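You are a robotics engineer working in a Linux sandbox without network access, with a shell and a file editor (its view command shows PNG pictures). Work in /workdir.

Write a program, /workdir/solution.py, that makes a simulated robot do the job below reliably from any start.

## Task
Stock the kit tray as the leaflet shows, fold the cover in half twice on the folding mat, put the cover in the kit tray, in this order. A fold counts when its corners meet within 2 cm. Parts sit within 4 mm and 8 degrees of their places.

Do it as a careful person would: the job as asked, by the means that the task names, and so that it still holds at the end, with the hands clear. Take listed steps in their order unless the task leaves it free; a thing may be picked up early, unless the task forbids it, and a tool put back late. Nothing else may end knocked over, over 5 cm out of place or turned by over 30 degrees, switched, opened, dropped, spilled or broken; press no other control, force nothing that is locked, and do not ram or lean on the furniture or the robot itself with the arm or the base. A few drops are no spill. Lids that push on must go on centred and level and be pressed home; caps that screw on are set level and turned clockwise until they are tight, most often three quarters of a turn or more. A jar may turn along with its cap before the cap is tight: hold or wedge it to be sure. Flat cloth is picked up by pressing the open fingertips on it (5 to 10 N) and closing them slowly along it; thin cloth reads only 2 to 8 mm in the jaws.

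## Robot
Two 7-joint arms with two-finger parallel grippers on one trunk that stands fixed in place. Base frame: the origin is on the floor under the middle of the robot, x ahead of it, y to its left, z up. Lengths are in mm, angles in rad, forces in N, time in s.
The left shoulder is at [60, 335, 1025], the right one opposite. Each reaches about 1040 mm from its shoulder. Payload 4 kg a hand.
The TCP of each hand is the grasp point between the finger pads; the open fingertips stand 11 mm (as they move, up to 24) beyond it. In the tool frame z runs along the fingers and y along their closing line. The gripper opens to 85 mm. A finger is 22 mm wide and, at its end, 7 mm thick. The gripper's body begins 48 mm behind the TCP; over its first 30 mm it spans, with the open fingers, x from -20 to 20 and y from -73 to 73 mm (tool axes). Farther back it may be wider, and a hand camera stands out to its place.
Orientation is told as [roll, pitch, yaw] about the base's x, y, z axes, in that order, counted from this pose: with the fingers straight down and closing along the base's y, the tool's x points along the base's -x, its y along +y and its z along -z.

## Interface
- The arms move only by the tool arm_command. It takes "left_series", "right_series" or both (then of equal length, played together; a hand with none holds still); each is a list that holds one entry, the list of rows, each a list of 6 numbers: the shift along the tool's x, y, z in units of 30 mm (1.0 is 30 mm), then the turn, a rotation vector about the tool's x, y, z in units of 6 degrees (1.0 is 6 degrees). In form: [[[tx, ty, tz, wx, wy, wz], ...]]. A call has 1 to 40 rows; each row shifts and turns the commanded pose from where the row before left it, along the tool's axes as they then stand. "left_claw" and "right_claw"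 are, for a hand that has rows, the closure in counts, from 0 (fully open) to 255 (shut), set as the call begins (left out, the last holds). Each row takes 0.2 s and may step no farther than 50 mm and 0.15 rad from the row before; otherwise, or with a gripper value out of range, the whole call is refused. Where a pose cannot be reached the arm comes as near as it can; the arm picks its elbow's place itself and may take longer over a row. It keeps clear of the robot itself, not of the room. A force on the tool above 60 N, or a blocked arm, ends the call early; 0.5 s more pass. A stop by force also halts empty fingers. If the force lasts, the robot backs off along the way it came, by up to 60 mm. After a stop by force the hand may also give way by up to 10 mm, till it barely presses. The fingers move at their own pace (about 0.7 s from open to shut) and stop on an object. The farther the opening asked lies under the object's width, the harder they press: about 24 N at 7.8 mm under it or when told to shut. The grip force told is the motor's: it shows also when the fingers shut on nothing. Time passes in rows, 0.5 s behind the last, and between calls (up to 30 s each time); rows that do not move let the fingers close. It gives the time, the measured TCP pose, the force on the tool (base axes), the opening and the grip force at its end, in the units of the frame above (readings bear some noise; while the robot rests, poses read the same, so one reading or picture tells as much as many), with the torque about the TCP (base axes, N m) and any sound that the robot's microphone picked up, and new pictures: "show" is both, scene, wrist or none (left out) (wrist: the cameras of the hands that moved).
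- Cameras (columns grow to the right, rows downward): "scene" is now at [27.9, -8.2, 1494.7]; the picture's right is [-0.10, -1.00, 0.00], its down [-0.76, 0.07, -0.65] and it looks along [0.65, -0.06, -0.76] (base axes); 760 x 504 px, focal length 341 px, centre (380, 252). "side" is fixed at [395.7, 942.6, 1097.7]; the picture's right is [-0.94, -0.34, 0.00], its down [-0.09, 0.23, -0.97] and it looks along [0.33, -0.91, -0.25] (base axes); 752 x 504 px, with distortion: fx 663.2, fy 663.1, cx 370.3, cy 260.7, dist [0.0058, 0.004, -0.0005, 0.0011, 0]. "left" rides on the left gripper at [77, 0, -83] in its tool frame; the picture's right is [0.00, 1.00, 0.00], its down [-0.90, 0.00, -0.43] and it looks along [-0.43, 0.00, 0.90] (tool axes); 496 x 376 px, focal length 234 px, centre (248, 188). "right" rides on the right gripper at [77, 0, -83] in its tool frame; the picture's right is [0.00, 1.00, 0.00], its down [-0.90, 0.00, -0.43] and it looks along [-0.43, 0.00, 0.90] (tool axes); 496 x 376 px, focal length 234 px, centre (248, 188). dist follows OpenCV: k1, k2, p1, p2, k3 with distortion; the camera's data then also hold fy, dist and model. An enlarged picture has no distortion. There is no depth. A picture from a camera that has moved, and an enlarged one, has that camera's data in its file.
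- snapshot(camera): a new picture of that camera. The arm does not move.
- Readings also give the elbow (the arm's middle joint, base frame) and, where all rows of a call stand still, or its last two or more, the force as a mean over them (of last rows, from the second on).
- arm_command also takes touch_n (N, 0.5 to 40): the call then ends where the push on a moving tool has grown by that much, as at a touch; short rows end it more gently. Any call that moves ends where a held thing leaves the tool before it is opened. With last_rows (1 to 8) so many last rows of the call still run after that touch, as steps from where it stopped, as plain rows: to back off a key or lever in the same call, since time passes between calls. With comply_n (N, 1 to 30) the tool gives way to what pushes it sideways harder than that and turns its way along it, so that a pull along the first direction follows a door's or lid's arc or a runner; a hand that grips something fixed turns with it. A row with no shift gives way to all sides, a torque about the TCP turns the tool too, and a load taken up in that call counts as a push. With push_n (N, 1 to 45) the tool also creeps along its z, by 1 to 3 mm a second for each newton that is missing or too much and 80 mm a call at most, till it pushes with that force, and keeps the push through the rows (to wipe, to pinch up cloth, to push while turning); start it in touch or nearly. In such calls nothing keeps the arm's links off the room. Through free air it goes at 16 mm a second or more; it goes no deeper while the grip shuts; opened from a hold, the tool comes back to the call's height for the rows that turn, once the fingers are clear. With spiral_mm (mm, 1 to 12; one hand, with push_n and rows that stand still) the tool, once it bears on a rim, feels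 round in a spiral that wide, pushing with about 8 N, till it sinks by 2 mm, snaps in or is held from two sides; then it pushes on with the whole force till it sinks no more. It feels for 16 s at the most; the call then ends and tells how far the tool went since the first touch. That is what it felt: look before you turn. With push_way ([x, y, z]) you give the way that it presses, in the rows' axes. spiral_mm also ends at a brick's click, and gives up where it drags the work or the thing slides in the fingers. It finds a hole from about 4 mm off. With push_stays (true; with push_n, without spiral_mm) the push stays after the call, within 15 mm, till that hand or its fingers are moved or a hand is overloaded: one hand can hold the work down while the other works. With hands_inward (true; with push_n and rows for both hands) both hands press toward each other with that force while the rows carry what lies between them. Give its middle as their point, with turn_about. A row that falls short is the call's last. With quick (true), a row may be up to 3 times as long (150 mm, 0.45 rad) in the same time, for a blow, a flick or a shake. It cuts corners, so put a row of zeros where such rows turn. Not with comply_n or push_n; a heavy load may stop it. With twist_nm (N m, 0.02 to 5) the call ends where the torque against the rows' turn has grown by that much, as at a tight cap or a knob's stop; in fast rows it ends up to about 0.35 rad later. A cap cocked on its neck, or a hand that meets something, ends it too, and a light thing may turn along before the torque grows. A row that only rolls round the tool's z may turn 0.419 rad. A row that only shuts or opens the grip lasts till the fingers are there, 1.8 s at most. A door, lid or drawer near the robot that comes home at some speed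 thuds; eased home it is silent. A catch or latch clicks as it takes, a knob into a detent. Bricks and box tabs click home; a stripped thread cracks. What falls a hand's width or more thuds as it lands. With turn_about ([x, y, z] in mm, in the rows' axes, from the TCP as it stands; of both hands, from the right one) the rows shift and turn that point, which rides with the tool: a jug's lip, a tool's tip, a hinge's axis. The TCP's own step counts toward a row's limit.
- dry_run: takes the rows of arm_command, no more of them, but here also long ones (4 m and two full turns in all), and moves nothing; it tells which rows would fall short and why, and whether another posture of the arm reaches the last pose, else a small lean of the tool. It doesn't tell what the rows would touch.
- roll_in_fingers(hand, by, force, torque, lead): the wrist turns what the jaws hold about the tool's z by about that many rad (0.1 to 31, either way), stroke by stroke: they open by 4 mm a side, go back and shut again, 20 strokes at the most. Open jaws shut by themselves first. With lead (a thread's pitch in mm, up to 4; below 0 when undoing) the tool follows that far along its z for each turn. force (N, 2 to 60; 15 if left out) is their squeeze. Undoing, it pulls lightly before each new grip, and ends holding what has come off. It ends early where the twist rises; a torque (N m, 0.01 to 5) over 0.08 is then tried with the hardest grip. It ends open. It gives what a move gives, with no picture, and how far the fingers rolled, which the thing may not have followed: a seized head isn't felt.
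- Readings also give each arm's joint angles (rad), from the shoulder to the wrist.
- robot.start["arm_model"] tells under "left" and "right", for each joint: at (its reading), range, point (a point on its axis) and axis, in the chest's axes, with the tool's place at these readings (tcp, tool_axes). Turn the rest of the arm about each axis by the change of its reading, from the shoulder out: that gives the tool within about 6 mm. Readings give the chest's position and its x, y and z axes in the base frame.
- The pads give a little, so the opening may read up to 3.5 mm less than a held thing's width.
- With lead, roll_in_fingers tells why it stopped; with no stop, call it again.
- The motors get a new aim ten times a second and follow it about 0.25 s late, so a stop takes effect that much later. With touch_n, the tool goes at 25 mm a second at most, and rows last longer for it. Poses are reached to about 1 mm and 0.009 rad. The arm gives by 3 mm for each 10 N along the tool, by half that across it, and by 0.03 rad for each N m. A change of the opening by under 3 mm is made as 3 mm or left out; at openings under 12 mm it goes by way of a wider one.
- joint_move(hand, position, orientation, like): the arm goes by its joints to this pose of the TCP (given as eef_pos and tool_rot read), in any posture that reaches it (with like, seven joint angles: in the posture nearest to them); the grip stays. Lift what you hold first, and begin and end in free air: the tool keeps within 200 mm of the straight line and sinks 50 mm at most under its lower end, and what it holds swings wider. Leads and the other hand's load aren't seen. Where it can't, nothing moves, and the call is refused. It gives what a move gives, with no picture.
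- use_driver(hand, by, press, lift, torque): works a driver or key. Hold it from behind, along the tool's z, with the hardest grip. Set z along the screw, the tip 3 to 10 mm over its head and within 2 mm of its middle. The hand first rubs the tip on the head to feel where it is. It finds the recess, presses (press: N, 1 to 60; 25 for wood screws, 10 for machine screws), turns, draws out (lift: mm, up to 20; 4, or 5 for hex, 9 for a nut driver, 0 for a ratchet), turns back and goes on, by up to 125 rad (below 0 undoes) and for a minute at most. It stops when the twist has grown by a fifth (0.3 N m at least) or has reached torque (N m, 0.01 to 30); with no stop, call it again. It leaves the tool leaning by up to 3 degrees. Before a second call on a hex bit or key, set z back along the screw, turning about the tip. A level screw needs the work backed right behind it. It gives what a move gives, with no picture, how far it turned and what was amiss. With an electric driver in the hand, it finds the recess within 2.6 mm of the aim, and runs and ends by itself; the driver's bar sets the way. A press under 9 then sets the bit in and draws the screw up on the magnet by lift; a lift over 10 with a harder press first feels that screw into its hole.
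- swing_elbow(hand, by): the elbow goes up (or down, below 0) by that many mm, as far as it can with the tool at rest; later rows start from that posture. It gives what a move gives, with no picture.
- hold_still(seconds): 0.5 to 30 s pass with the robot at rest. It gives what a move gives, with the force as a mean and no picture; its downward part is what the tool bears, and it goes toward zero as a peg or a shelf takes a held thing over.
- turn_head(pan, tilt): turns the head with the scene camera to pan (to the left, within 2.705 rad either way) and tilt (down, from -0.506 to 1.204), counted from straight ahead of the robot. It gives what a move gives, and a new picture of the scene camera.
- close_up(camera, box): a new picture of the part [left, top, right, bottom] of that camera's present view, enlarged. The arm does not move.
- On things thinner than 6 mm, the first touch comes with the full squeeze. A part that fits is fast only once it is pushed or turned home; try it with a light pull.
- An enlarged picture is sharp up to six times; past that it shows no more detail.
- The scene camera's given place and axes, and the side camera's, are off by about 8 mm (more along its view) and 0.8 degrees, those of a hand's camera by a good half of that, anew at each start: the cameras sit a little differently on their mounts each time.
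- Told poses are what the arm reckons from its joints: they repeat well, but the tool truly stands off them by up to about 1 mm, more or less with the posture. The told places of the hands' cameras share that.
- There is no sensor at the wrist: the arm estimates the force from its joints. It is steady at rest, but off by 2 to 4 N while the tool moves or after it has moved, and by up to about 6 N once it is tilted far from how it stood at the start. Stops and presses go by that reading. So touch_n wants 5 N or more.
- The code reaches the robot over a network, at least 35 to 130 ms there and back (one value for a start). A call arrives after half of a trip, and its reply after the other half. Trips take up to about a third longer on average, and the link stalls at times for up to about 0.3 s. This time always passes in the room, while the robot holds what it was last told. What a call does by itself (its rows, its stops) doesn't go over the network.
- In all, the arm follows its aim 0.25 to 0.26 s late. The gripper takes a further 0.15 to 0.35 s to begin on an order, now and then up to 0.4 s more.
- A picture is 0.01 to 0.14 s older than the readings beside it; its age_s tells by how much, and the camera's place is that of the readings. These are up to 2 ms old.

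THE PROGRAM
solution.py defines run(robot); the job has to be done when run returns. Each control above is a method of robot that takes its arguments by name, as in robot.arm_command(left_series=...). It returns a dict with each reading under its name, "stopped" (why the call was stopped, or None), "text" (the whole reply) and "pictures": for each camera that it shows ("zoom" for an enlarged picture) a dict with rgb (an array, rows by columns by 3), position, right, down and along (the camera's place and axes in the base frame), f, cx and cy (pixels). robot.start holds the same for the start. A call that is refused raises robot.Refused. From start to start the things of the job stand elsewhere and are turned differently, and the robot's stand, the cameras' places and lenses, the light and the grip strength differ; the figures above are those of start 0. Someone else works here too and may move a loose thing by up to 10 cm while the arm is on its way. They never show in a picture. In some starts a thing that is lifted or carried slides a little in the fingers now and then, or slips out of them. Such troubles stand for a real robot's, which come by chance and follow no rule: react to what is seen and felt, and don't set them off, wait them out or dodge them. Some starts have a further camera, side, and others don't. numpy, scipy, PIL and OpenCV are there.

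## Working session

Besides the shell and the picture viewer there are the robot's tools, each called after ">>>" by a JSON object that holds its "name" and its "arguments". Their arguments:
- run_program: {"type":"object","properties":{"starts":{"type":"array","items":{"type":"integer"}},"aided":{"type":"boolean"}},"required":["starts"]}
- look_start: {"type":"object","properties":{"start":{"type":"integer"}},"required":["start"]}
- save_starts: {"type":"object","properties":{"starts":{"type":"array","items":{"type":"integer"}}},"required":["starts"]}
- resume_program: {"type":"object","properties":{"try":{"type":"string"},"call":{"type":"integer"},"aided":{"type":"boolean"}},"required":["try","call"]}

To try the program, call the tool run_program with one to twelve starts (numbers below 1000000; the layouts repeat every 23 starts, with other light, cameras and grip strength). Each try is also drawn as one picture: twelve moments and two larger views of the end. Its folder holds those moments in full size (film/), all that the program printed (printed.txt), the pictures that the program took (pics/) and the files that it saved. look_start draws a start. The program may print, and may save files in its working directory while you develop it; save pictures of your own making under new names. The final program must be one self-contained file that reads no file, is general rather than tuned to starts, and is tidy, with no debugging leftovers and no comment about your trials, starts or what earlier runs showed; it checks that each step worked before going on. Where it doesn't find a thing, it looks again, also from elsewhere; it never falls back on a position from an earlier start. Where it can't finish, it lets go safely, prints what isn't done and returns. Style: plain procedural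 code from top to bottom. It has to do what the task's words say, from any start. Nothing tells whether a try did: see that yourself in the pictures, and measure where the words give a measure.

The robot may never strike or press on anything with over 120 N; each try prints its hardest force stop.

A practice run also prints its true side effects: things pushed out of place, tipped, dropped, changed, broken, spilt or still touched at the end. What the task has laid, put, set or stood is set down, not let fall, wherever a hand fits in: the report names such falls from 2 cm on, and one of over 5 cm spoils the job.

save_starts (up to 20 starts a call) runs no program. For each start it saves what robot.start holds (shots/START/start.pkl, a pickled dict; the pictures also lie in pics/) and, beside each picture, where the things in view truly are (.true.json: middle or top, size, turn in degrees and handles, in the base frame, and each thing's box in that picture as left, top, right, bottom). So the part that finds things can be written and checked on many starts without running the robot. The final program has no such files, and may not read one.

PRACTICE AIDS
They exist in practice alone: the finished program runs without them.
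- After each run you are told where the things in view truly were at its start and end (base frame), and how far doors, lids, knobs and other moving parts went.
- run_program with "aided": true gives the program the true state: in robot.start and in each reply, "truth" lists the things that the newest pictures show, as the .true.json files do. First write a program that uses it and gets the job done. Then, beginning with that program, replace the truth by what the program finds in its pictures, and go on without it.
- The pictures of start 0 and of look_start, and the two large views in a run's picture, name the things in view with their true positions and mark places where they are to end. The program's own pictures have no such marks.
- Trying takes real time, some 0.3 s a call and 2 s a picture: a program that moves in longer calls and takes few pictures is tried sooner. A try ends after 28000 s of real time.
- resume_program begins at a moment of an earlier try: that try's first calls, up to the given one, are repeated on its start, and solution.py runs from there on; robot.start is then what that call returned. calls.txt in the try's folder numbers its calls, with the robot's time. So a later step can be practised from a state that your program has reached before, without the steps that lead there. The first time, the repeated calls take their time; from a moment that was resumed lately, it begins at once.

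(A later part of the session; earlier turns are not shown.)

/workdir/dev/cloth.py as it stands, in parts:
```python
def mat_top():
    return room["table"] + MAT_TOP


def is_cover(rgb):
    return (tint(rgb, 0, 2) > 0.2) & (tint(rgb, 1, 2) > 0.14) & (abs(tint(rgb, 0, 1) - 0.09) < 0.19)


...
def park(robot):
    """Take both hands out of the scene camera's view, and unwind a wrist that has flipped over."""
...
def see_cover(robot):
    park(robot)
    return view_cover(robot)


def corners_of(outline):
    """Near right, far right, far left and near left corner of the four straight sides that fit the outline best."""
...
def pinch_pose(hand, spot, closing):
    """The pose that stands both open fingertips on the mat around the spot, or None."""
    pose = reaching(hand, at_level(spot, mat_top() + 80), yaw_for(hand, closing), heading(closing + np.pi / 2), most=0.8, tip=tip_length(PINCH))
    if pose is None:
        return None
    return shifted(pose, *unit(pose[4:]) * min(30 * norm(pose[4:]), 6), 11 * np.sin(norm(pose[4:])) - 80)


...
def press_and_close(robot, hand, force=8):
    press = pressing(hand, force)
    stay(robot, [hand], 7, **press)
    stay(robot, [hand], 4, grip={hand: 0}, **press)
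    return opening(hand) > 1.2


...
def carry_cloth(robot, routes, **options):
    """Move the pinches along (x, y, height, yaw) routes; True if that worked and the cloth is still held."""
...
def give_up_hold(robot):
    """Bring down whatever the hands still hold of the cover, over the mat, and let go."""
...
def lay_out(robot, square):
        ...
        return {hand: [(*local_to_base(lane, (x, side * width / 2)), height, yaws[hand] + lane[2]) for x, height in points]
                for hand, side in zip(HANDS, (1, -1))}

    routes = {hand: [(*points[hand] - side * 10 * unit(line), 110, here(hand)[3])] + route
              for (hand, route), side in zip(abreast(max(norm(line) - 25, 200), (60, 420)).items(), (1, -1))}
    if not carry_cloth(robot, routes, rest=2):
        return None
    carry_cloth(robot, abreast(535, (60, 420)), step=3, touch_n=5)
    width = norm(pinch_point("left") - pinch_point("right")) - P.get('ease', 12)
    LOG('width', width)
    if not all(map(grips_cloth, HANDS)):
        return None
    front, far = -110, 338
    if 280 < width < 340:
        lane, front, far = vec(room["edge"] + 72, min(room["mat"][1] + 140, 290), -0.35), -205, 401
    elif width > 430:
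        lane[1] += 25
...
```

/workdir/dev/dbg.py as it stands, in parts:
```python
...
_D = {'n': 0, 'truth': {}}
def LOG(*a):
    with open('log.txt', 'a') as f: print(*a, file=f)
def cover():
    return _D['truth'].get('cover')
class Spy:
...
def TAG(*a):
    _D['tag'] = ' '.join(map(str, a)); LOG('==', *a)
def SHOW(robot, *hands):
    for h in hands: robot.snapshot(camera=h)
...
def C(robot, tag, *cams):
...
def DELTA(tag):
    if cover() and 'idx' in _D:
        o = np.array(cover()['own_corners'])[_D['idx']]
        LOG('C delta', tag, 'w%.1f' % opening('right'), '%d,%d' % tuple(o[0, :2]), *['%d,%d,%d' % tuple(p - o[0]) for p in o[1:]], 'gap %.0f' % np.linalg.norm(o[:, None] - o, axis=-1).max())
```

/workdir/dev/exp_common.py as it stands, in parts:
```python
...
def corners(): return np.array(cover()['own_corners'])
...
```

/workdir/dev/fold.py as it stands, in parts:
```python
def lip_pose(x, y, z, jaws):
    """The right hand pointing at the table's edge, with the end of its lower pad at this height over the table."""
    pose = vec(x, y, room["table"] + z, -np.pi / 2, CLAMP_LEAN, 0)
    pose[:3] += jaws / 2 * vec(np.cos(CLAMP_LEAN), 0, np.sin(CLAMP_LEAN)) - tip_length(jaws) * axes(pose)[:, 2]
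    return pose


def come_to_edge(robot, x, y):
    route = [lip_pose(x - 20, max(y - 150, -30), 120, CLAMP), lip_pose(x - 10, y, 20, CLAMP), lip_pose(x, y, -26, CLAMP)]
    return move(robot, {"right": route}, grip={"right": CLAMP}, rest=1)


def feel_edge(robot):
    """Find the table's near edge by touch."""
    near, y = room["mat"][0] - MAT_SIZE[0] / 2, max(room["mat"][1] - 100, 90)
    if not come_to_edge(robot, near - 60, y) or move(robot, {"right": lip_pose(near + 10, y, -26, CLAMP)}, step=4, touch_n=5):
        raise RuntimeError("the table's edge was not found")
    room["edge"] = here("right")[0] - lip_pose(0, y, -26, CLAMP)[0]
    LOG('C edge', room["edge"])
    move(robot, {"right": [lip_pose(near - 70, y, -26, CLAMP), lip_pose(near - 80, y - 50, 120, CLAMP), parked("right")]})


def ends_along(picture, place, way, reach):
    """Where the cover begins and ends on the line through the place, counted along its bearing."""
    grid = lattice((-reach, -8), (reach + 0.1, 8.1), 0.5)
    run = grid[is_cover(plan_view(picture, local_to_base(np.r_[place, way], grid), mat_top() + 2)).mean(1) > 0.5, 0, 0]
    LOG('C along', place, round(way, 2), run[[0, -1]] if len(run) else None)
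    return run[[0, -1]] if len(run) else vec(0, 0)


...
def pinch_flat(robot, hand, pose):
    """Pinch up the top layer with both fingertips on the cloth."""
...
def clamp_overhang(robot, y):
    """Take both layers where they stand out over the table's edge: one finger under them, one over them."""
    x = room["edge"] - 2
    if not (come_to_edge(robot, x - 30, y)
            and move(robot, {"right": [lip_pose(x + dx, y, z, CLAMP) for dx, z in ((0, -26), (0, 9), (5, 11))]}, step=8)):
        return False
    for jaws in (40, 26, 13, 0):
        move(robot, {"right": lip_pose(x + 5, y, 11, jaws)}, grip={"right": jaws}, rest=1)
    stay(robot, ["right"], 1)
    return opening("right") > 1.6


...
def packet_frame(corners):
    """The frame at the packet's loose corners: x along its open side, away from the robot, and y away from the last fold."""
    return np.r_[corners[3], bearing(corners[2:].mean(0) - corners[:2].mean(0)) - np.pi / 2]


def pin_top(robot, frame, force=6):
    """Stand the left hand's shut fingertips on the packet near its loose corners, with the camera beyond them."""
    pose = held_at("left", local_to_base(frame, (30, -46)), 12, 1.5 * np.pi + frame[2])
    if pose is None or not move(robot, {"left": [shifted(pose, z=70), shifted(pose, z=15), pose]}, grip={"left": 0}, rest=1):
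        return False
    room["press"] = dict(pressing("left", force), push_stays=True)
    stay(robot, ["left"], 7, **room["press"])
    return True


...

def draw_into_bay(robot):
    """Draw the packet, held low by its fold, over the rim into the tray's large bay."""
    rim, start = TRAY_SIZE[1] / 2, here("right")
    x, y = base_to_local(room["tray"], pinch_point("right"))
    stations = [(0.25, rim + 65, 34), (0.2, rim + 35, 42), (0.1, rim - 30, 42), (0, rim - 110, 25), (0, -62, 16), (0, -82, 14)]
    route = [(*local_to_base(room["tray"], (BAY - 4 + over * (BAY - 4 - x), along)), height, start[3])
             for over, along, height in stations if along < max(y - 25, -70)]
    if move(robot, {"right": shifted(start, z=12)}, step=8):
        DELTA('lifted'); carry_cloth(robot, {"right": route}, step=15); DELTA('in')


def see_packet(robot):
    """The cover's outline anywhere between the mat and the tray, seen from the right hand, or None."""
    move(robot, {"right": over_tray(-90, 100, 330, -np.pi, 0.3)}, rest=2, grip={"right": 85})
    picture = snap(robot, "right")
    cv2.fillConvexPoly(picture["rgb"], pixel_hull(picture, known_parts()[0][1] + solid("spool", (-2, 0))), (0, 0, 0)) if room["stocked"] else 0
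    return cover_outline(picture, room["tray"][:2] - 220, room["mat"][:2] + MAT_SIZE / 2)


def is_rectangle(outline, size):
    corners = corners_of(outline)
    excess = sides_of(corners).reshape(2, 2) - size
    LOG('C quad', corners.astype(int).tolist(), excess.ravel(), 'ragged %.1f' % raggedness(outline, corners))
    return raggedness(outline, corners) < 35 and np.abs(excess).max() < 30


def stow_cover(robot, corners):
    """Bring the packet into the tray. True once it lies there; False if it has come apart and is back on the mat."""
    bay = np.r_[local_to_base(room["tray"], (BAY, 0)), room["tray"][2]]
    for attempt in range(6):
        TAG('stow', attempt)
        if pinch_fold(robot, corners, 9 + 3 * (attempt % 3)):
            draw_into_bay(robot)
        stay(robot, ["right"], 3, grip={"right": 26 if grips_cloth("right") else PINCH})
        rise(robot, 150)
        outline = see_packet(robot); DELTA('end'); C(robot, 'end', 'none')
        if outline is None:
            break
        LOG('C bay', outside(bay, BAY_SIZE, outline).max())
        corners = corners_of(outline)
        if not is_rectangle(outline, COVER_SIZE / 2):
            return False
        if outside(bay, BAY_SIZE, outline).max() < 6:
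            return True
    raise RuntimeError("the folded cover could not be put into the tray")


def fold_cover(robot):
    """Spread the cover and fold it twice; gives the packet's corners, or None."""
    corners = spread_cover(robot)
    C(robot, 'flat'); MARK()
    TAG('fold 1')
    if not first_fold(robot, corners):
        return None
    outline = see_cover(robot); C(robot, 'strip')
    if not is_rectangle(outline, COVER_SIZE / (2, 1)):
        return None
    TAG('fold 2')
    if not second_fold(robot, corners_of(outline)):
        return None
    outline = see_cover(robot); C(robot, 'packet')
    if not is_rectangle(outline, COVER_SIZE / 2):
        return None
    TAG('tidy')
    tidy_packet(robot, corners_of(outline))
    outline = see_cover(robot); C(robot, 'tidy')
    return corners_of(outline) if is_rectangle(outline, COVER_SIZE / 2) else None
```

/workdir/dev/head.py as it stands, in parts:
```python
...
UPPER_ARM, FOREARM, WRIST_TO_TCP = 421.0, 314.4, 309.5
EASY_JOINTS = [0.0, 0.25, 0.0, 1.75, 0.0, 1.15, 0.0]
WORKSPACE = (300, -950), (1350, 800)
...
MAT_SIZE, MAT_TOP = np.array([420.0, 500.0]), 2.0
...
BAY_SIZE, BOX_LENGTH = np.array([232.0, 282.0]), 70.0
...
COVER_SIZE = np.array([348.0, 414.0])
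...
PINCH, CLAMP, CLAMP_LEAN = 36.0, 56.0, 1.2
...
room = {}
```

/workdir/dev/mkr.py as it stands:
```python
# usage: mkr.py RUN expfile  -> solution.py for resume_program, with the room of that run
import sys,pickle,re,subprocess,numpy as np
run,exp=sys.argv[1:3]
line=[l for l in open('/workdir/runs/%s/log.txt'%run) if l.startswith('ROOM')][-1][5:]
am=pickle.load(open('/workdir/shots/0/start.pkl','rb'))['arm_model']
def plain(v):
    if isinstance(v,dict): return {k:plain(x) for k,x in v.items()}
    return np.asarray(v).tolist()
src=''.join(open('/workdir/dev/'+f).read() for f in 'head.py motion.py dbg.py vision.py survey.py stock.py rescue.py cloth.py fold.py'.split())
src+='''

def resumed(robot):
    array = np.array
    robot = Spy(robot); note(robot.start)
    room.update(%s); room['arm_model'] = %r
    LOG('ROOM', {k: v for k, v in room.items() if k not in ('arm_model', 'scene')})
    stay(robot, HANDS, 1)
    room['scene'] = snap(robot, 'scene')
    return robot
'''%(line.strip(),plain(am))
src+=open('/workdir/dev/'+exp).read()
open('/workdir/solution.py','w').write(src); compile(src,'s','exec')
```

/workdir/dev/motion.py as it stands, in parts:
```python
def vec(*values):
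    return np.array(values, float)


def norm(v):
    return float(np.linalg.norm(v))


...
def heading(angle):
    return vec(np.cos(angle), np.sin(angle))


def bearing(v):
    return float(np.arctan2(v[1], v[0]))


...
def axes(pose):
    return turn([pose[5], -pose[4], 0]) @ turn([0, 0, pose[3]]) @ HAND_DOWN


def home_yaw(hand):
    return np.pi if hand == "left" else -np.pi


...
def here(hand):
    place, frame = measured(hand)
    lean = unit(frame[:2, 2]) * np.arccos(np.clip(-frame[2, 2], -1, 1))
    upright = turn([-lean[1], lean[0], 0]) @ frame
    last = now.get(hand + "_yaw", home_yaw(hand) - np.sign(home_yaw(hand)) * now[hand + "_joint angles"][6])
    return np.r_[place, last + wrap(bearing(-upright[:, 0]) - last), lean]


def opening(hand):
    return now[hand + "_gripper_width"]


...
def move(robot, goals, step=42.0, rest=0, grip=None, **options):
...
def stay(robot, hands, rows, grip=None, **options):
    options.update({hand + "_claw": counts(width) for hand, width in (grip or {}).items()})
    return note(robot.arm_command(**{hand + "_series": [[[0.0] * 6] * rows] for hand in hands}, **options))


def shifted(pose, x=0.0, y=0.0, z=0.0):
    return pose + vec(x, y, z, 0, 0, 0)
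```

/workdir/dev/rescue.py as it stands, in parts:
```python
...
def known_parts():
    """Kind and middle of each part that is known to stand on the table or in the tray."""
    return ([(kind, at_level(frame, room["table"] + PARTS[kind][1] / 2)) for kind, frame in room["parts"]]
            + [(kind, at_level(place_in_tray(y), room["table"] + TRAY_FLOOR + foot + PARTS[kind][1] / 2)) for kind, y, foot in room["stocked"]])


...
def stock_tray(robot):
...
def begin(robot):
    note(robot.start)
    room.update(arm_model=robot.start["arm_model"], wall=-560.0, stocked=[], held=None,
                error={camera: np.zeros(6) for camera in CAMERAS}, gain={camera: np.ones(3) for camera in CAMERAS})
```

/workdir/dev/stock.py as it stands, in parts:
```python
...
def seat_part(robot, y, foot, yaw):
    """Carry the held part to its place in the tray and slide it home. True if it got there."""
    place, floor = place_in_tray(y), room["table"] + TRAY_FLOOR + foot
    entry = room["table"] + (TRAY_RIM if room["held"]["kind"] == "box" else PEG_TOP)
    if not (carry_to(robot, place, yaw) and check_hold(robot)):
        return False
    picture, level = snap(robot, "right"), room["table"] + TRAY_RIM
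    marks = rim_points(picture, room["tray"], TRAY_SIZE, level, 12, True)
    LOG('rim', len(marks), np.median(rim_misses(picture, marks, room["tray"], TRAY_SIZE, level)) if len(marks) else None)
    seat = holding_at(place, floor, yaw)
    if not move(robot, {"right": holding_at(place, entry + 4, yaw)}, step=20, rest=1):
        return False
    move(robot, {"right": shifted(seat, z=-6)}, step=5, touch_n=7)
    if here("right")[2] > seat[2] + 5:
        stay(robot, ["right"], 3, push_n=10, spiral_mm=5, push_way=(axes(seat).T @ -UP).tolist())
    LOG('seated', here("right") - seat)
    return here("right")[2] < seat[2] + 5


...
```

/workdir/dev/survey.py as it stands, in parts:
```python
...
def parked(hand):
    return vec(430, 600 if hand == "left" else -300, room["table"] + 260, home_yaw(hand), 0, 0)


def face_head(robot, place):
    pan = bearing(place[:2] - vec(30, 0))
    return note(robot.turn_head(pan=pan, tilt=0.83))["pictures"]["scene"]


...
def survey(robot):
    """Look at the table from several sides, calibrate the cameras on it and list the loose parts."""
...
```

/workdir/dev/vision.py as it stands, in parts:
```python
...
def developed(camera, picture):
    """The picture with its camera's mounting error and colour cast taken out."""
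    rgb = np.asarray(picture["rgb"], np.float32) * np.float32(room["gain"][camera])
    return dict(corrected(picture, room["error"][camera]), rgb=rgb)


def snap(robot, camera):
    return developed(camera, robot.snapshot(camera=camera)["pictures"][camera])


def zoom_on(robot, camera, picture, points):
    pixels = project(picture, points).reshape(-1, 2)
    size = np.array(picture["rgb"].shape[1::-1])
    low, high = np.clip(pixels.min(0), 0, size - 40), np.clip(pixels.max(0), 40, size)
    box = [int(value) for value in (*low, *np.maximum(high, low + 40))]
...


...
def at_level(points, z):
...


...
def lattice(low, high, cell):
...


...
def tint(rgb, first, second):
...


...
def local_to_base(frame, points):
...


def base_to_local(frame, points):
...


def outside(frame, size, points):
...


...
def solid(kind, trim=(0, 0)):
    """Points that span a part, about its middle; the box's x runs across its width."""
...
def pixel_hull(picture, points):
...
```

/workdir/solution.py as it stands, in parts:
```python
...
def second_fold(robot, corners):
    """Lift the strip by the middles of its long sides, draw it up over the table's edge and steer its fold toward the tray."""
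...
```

```bash
cd /workdir; cp dev/fold_047.py dev/fold.py; python - <<'E'
import re
s=open('dev/cloth.py').read()
s=s.replace('''    return (tint(rgb, 0, 2) > 0.2) & (tint(rgb, 1, 2) > 0.14) & (abs(tint(rgb, 0, 1) - 0.09) < 0.19)''','''    glare = rgb[..., 0] > 225
    return (tint(rgb, 0, 2) > 0.2 - 0.1 * glare) & (tint(rgb, 1, 2) > 0.14 - 0.05 * glare) & (abs(tint(rgb, 0, 1) - 0.09) < 0.19)''')
s=s.replace("P.get('ease', 12)","12")
open('dev/cloth.py','w').write(s)

s=open('dev/stock.py').read()
s=s.replace("seat[2] + 5","seat[2] + 10")
open('dev/stock.py','w').write(s)

s=open('dev/fold.py').read()
old=s[s.index("def feel_edge"):s.index("def ends_along")]
new='''def feel_edge(robot):
    """Find the table's near edge by touching it until two touches agree."""
    near, y = room["mat"][0] - MAT_SIZE[0] / 2, max(room["mat"][1] - 100, 90)
    touches = [near - 50]
    come_to_edge(robot, near - 60, y)
    while len(touches) < 3 or abs(touches[-1] - touches[-2]) > 2.5:
        move(robot, {"right": lip_pose(touches[-1] - 10, y, -26, CLAMP)}, rest=1)
        if len(touches) > 7 or move(robot, {"right": lip_pose(near + 10, y, -26, CLAMP)}, step=4, touch_n=5):
            raise RuntimeError("the table's edge was not found")
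        touches.append(here("right")[0] - lip_pose(0, y, -26, CLAMP)[0])
    room["edge"] = touches[-1]
    LOG('C edge', touches)
    move(robot, {"right": [lip_pose(near - 70, y, -26, CLAMP), lip_pose(near - 80, y - 50, 120, CLAMP), parked("right")]})


'''
s=s.replace(old,new)
s=s.replace('''    x = room["edge"] - 2
    if not (come_to_edge''','''    x = room["edge"] - 1
    if not (come_to_edge''').replace("((0, -26), (0, 9), (5, 11))","((0, -26), (0, 9), (4, 11))").replace("lip_pose(x + 5, y, 11, jaws)","lip_pose(x + 4, y, 11, jaws)")
old=s[s.index("def pin_top"):s.index("def draw_into_bay")]
new='''def camera_over(hand, frame, spot, height, lean=0.0):
    """The pose that holds the hand's camera over this spot of the packet's frame, looking toward the last fold."""
    pose = np.r_[at_level(local_to_base(frame, spot), mat_top() + height), home_yaw(hand) + np.pi / 2 + frame[2], -lean * heading(frame[2] + np.pi / 2)]
    return shifted(pose, *-axes(pose) @ HAND_CAMERA)


def see_corners(robot, hand, frame, views):
    for spot, height, lean in views:
        ok = move(robot, {hand: camera_over(hand, frame, spot, height, lean)}, rest=2, grip={hand: 85})
        zoom_on(robot, hand, snap(robot, hand), at_level(local_to_base(frame, lattice((-25, -110), (126, 26), 5)), mat_top()))
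        LOG('C view', '#%d' % _D['n'], ok, hand, frame.tolist(), spot, height, lean, _D.get('idx'))
    o = base_to_local(frame, np.array(cover()['own_corners'])[_D['idx']])
    return o[3], (o[:3].max(0) + o[:3].min(0)) / 2


def pull_top(robot, hand, frame, corner, goal):
    """Pinch up the top layer near its corner, and put it down again with the corner at the goal."""
    pose = pinch_pose(hand, local_to_base(frame, corner + (45, -55)), frame[2] + np.pi / 2)
    shift = local_to_base(frame, goal) - local_to_base(frame, corner - (0, 2))
    if pose is not None and move(robot, {hand: shifted(pose, z=80)}, grip={hand: PINCH}) and pinch_flat(robot, hand, pose):
        lifted = shifted(here(hand), z=12); DELTA('top pinch %.1f' % opening(hand))
        move(robot, {hand: [lifted, shifted(lifted, *shift), shifted(lifted, *shift, -6)]}, step=6, rest=1)
    stay(robot, [hand], 3, grip={hand: 30})
    move(robot, {hand: shifted(here(hand), z=90)}, step=20)


def match_corners(robot, hand, corners):
    frame = packet_frame(corners)
    for attempt in range(3):
        corner, goal = see_corners(robot, hand, frame, [((-40, 75), 200, 0), ((20, -10), 200, 0), ((10, 150), 180, 0.3)][:3 - (attempt > 0)])
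        DELTA('seen')
        if norm(goal - corner) < 6 or attempt == 2:
            return
        pull_top(robot, hand, frame, corner, goal)


def pinch_fold(robot, corners, inset):
    """Pinch along the middle of the last fold, which gathers all layers."""
    frame, fold = packet_frame(corners), vec(corners[:, 0].mean(), corners[:2, 1].mean())
    inward = heading(frame[2] + np.pi / 2)
    poses = [pinch_pose("right", fold + inset * inward, frame[2] - change) for change in np.arange(0, 0.8, 0.05)]
    pose = next((pose for pose in poses if pose is not None and norm(pose[4:]) < 0.55), None)
    if pose is None or not move(robot, {"right": shifted(pose, z=90)}, rest=2, grip={"right": PINCH}):
        return False
    pose = shifted(pose, *inward * ends_along(snap(robot, "right"), fold, bearing(inward), 40)[0])
    move(robot, {"right": shifted(pose, z=40)})
    move(robot, {"right": shifted(pose, z=10)}, step=5, touch_n=7)
    holds = press_and_close(robot, "right"); SHOW(robot, 'right'); DELTA('pinched')
    return holds


'''
s=s.replace(old,new)
s=s.replace('''    cv2.fillConvexPoly(picture["rgb"], pixel_hull(picture, known_parts()[0][1] + solid("spool", (-2, 0))), (0, 0, 0)) if room["stocked"] else 0
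''','''    for kind, middle in known_parts():
        cv2.fillConvexPoly(picture["rgb"], pixel_hull(picture, middle + solid(kind, (-2, 0))), (0, 0, 0))
''')
s=s.replace('''        if outside(bay, BAY_SIZE, outline).max() < 6:
            return True''','''        if outside(bay, BAY_SIZE, outline).max() < 6:
            match_corners(robot, "right", corners)
            return True''')
old=s[s.index("    TAG('tidy')"):]
new='''    TAG('match')
    match_corners(robot, "left", corners_of(outline))
    outline = see_cover(robot); C(robot, 'tidy')
    return corners_of(outline) if is_rectangle(outline, COVER_SIZE / 2) else None
'''
s=s.replace(old,new)
s=s.replace("DELTA('lifted'); carry_cloth(robot, {\"right\": route}, step=15); DELTA('in')","carry_cloth(robot, {\"right\": route}, step=15)")
open('dev/fold.py','w').write(s)

s=open('dev/head.py').read()
s=s.replace('''EASY_JOINTS =''','''HAND_CAMERA = np.array([77.0, 0.0, -83.0])
EASY_JOINTS =''')
open('dev/head.py','w').write(s)
E
cat > dev/exp12.py <<'E'


def run(robot):
    robot = Spy(robot); begin(robot)
    survey(robot)
    LOG('ROOM', {k: v for k, v in room.items() if k not in ('arm_model', 'scene')})
    try:
        stock_tray(robot)
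    except RuntimeError as e:
        print('not done', e); LOG('C not done', e)
    try:
        TAG('edge')
        park(robot)
        feel_edge(robot)
        room["scene"] = developed("scene", face_head(robot, room["mat"][:2] - vec(0, 100)))
        LOG('ROOM', {k: v for k, v in room.items() if k not in ('arm_model', 'scene')})
        for attempt in range(2):
            packet = fold_cover(robot)
            if packet is not None:
                break
            print('fold failed'); give_up_hold(robot)
        else:
            return
        print('stowed', stow_cover(robot, packet))
    except RuntimeError as e:
        print('not done', e); LOG('C not done', e)
E
cat > dev/x22.py <<'E'


def run(robot):
    robot = resumed(robot); _D['idx'] = IDX
    outline = see_cover(robot); DELTA('packet')
    match_corners(robot, "left", corners_of(outline))
    outline = see_cover(robot); C(robot, 'tidy')
    print('stowed', stow_cover(robot, corners_of(outline)))
IDX = [2, 1, 0, 3]
E
python dev/mkr.py 048_start43 x22.py; sed -n '235,238p' runs/048_start43/calls.txt; head -3 runs/048_start43/calls.txt; wc -l runs/048_start43/calls.txt
```

```text
235 498.7 s arm_command
236 510.1 s joint_move
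237 510.2 s close_up
238 514.0 s arm_command
1 1.7 s turn_head
2 5.1 s arm_command
3 5.2 s snapshot
269 runs/048_start43/calls.txt
```

```bash
cd /workdir; cat > dev/x22.py <<'E'


def run(robot):
    robot = resumed(robot); _D['idx'] = IDX
    outline = see_cover(robot); DELTA('strip')
    print(second_fold(robot, corners_of(outline)))
    outline = see_cover(robot); DELTA('packet')
    match_corners(robot, "left", corners_of(outline))
    outline = see_cover(robot); C(robot, 'tidy')
    print('stowed', stow_cover(robot, corners_of(outline)))
    feel_edge(robot)
IDX = [2, 1, 0, 3]
E
python dev/mkr.py 038_start43 x22.py; sed -i 's/    stay(robot, HANDS, 1)\n    room/XX/' solution.py; grep -n "room.update({" solution.py | cut -c1-100; sed -i 's/^    robot = resumed(robot); _D/    robot = resumed(robot); room.setdefault("stocked", []); _D/' solution.py
```

```text
1789:    room.update({'wall': -569.0, 'stocked': [], 'held': None, 'error': {'left': array([-0.28, -
```

>>> {"name": "resume_program", "arguments": {"try": "038_start43", "call": 194, "aided": true}}

```text
start 43: the program ran to its end; ended at 631 s after 111 calls; force stops 0; side effects: none; picture: runs/049_start43/film.png
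truly, at the start (base frame, mm): thread spool middle [569.0, -408.0, 773.0], turned -30.0 degrees; webbing coil middle [547.0, -51.0, 752.0], turned -69.0 degrees; piping reel middle [668.0, -39.0, 752.0], turned 165.0 degrees; webbing coil middle [703.0, -496.0, 752.0], turned -110.0 degrees; piping reel middle [531.0, -322.0, 752.0], turned 84.0 degrees; tack box middle [530.0, -502.0, 762.0], turned -10.0 degrees; cover middle [678.0, 377.0, 765.0], its own corners [[758.0, 426.0, 743.0], [731.0, 289.0, 743.0], [718.0, 347.0, 799.0], [596.0, 438.0, 743.0]], 24% lying open; folding mat top [718.0, 292.0, 742.0], turned -90.0 degrees; kit tray top [818.0, -248.0, 744.0], turned -90.0 degrees; kit tray middle [778.0, -248.0, 765.0], turned -90.0 degrees
truly, at the end (base frame, mm): thread spool middle [569.0, -408.0, 773.0], turned -30.0 degrees; webbing coil middle [547.0, -51.0, 752.0], turned -69.0 degrees; piping reel middle [649.0, -39.0, 765.0], turned -153.0 degrees; webbing coil middle [703.0, -496.0, 752.0], turned -110.0 degrees; piping reel middle [531.0, -322.0, 752.0], turned 84.0 degrees; tack box middle [530.0, -502.0, 762.0], turned -10.0 degrees; cover middle [810.0, -253.0, 749.0], its own corners [[719.0, -163.0, 746.0], [729.0, -162.0, 746.0], [731.0, -159.0, 745.0], [725.0, -158.0, 757.0]], 25% lying open; folding mat top [718.0, 292.0, 742.0], turned -90.0 degrees; kit tray top [818.0, -248.0, 744.0], turned -90.0 degrees; kit tray middle [778.0, -248.0, 765.0], turned -90.0 degrees
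True
stowed True
```

```bash
cd /workdir; grep -E "^C|!" runs/049_start43/log.txt | sed -E 's/^C //; s/, /,/g; s/([0-9]\.[0-9]{2})[0-9]+/\1/g' | cut -c1-150
```

```text
delta strip w35.6 471,80 14,7,-14 5,417,-8 5,403,7 gap 417
along [504.   288.63] 1.58 [-209.5  207.5]
along [617.76 287.91] 1.58 [-209.   206.5]
along [617.76 287.91] 0 [-60.   21.5]
   ! right hand out of reach,approached as far as the arm can: row 1
   ! right hand out of reach,approached as far as the arm can: row 1
delta packet w36.8 659,264 1,-4,7 -4,-6,12 -6,-37,13 gap 40
view #32 True left [650.18,263.21,0.02] (-40,75) 200 0 [2,1,0,3]
view #35 True left [650.18,263.21,0.02] (20,-10) 200 0 [2,1,0,3]
view #38 True left [650.18,263.21,0.02] (10,150) 180 0.3 [2,1,0,3]
delta seen w36.8 659,264 1,-4,7 -4,-6,12 -6,-37,13 gap 40
delta top pinch 4.0 w36.8 659,264 1,-4,9 -3,-7,14 0,-51,15 gap 53
view #48 True left [650.18,263.21,0.02] (-40,75) 200 0 [2,1,0,3]
view #51 True left [650.18,263.21,0.02] (20,-10) 200 0 [2,1,0,3]
delta seen w36.8 659,264 0,-3,2 -5,-1,3 7,2,16 gap 18
delta top pinch 2.0 w36.8 659,264 0,-3,4 -5,-1,6 7,-13,18 gap 23
view #61 True left [650.18,263.21,0.02] (-40,75) 200 0 [2,1,0,3]
view #64 True left [650.18,263.21,0.02] (20,-10) 200 0 [2,1,0,3]
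delta seen w36.8 659,264 0,-3,2 -8,1,5 -5,-4,10 gap 12
tidy #67 36.4 36.8 [[651,265,748],[659,261,745],[659,264,743],[654,260,753]] [3,7,9,9,9,11]
along [747.21  75.87] 1.63 [-2.5 40. ]
delta pinched w3.6 658,263 1,-3,2 -7,-4,5 -3,-11,15 gap 19
delta end w85.2 730,-159 -2,-3,2 -11,-3,6 -2,-12,18 gap 22
end #80 36.4 85.2 [[719,-162,751],[728,-162,747],[730,-159,745],[728,-171,763]] [4,9,12,17,18,21]
bay -17.0
quad [[730,-361],[902,-355],[902,-149],[717,-162]] [-1.93 -1.   11.29 -7.18] ragged 8.7
view #83 True right [717.19,-162.17,0.03] (-40,75) 200 0 [2,1,0,3]
view #86 True right [717.19,-162.17,0.03] (20,-10) 200 0 [2,1,0,3]
   ! right hand out of reach,approached as far as the arm can: row 4 (row 4: joint 4 at its end (1 is at the shoulder); short by 16.0 mm and 0.03 rad)
view #89 False right [717.19,-162.17,0.03] (10,150) 180 0.3 [2,1,0,3]
delta seen w85.2 730,-159 -2,-3,2 -11,-3,6 -2,-12,18 gap 22
delta top pinch 2.3 w2.3 731,-160 -2,-2,4 -9,-6,9 4,-20,19 gap 28
view #99 True right [717.19,-162.17,0.03] (-40,75) 200 0 [2,1,0,3]
view #102 True right [717.19,-162.17,0.03] (20,-10) 200 0 [2,1,0,3]
delta seen w85.2 731,-159 -2,-3,1 -12,-4,1 -6,1,12 gap 13
   ! right hand out of reach,approached as far as the arm can: row 1
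   ! right hand out of reach,approached as far as the arm can: row 1
   ! stopped in row 13 (right hand): the force on the tool changed by as much as was asked; the commanded pose now lies on the row's line,as far along
   ! stopped in row 4 (right hand): the force on the tool changed by as much as was asked; the commanded pose now lies on the row's line,as far along 
edge [np.float64(458.53),np.float64(488.99),np.float64(488.89)]
```

```bash
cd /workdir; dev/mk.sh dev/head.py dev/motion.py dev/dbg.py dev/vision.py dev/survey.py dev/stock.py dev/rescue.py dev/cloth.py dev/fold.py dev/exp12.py
```

```text
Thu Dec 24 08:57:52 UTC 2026
```

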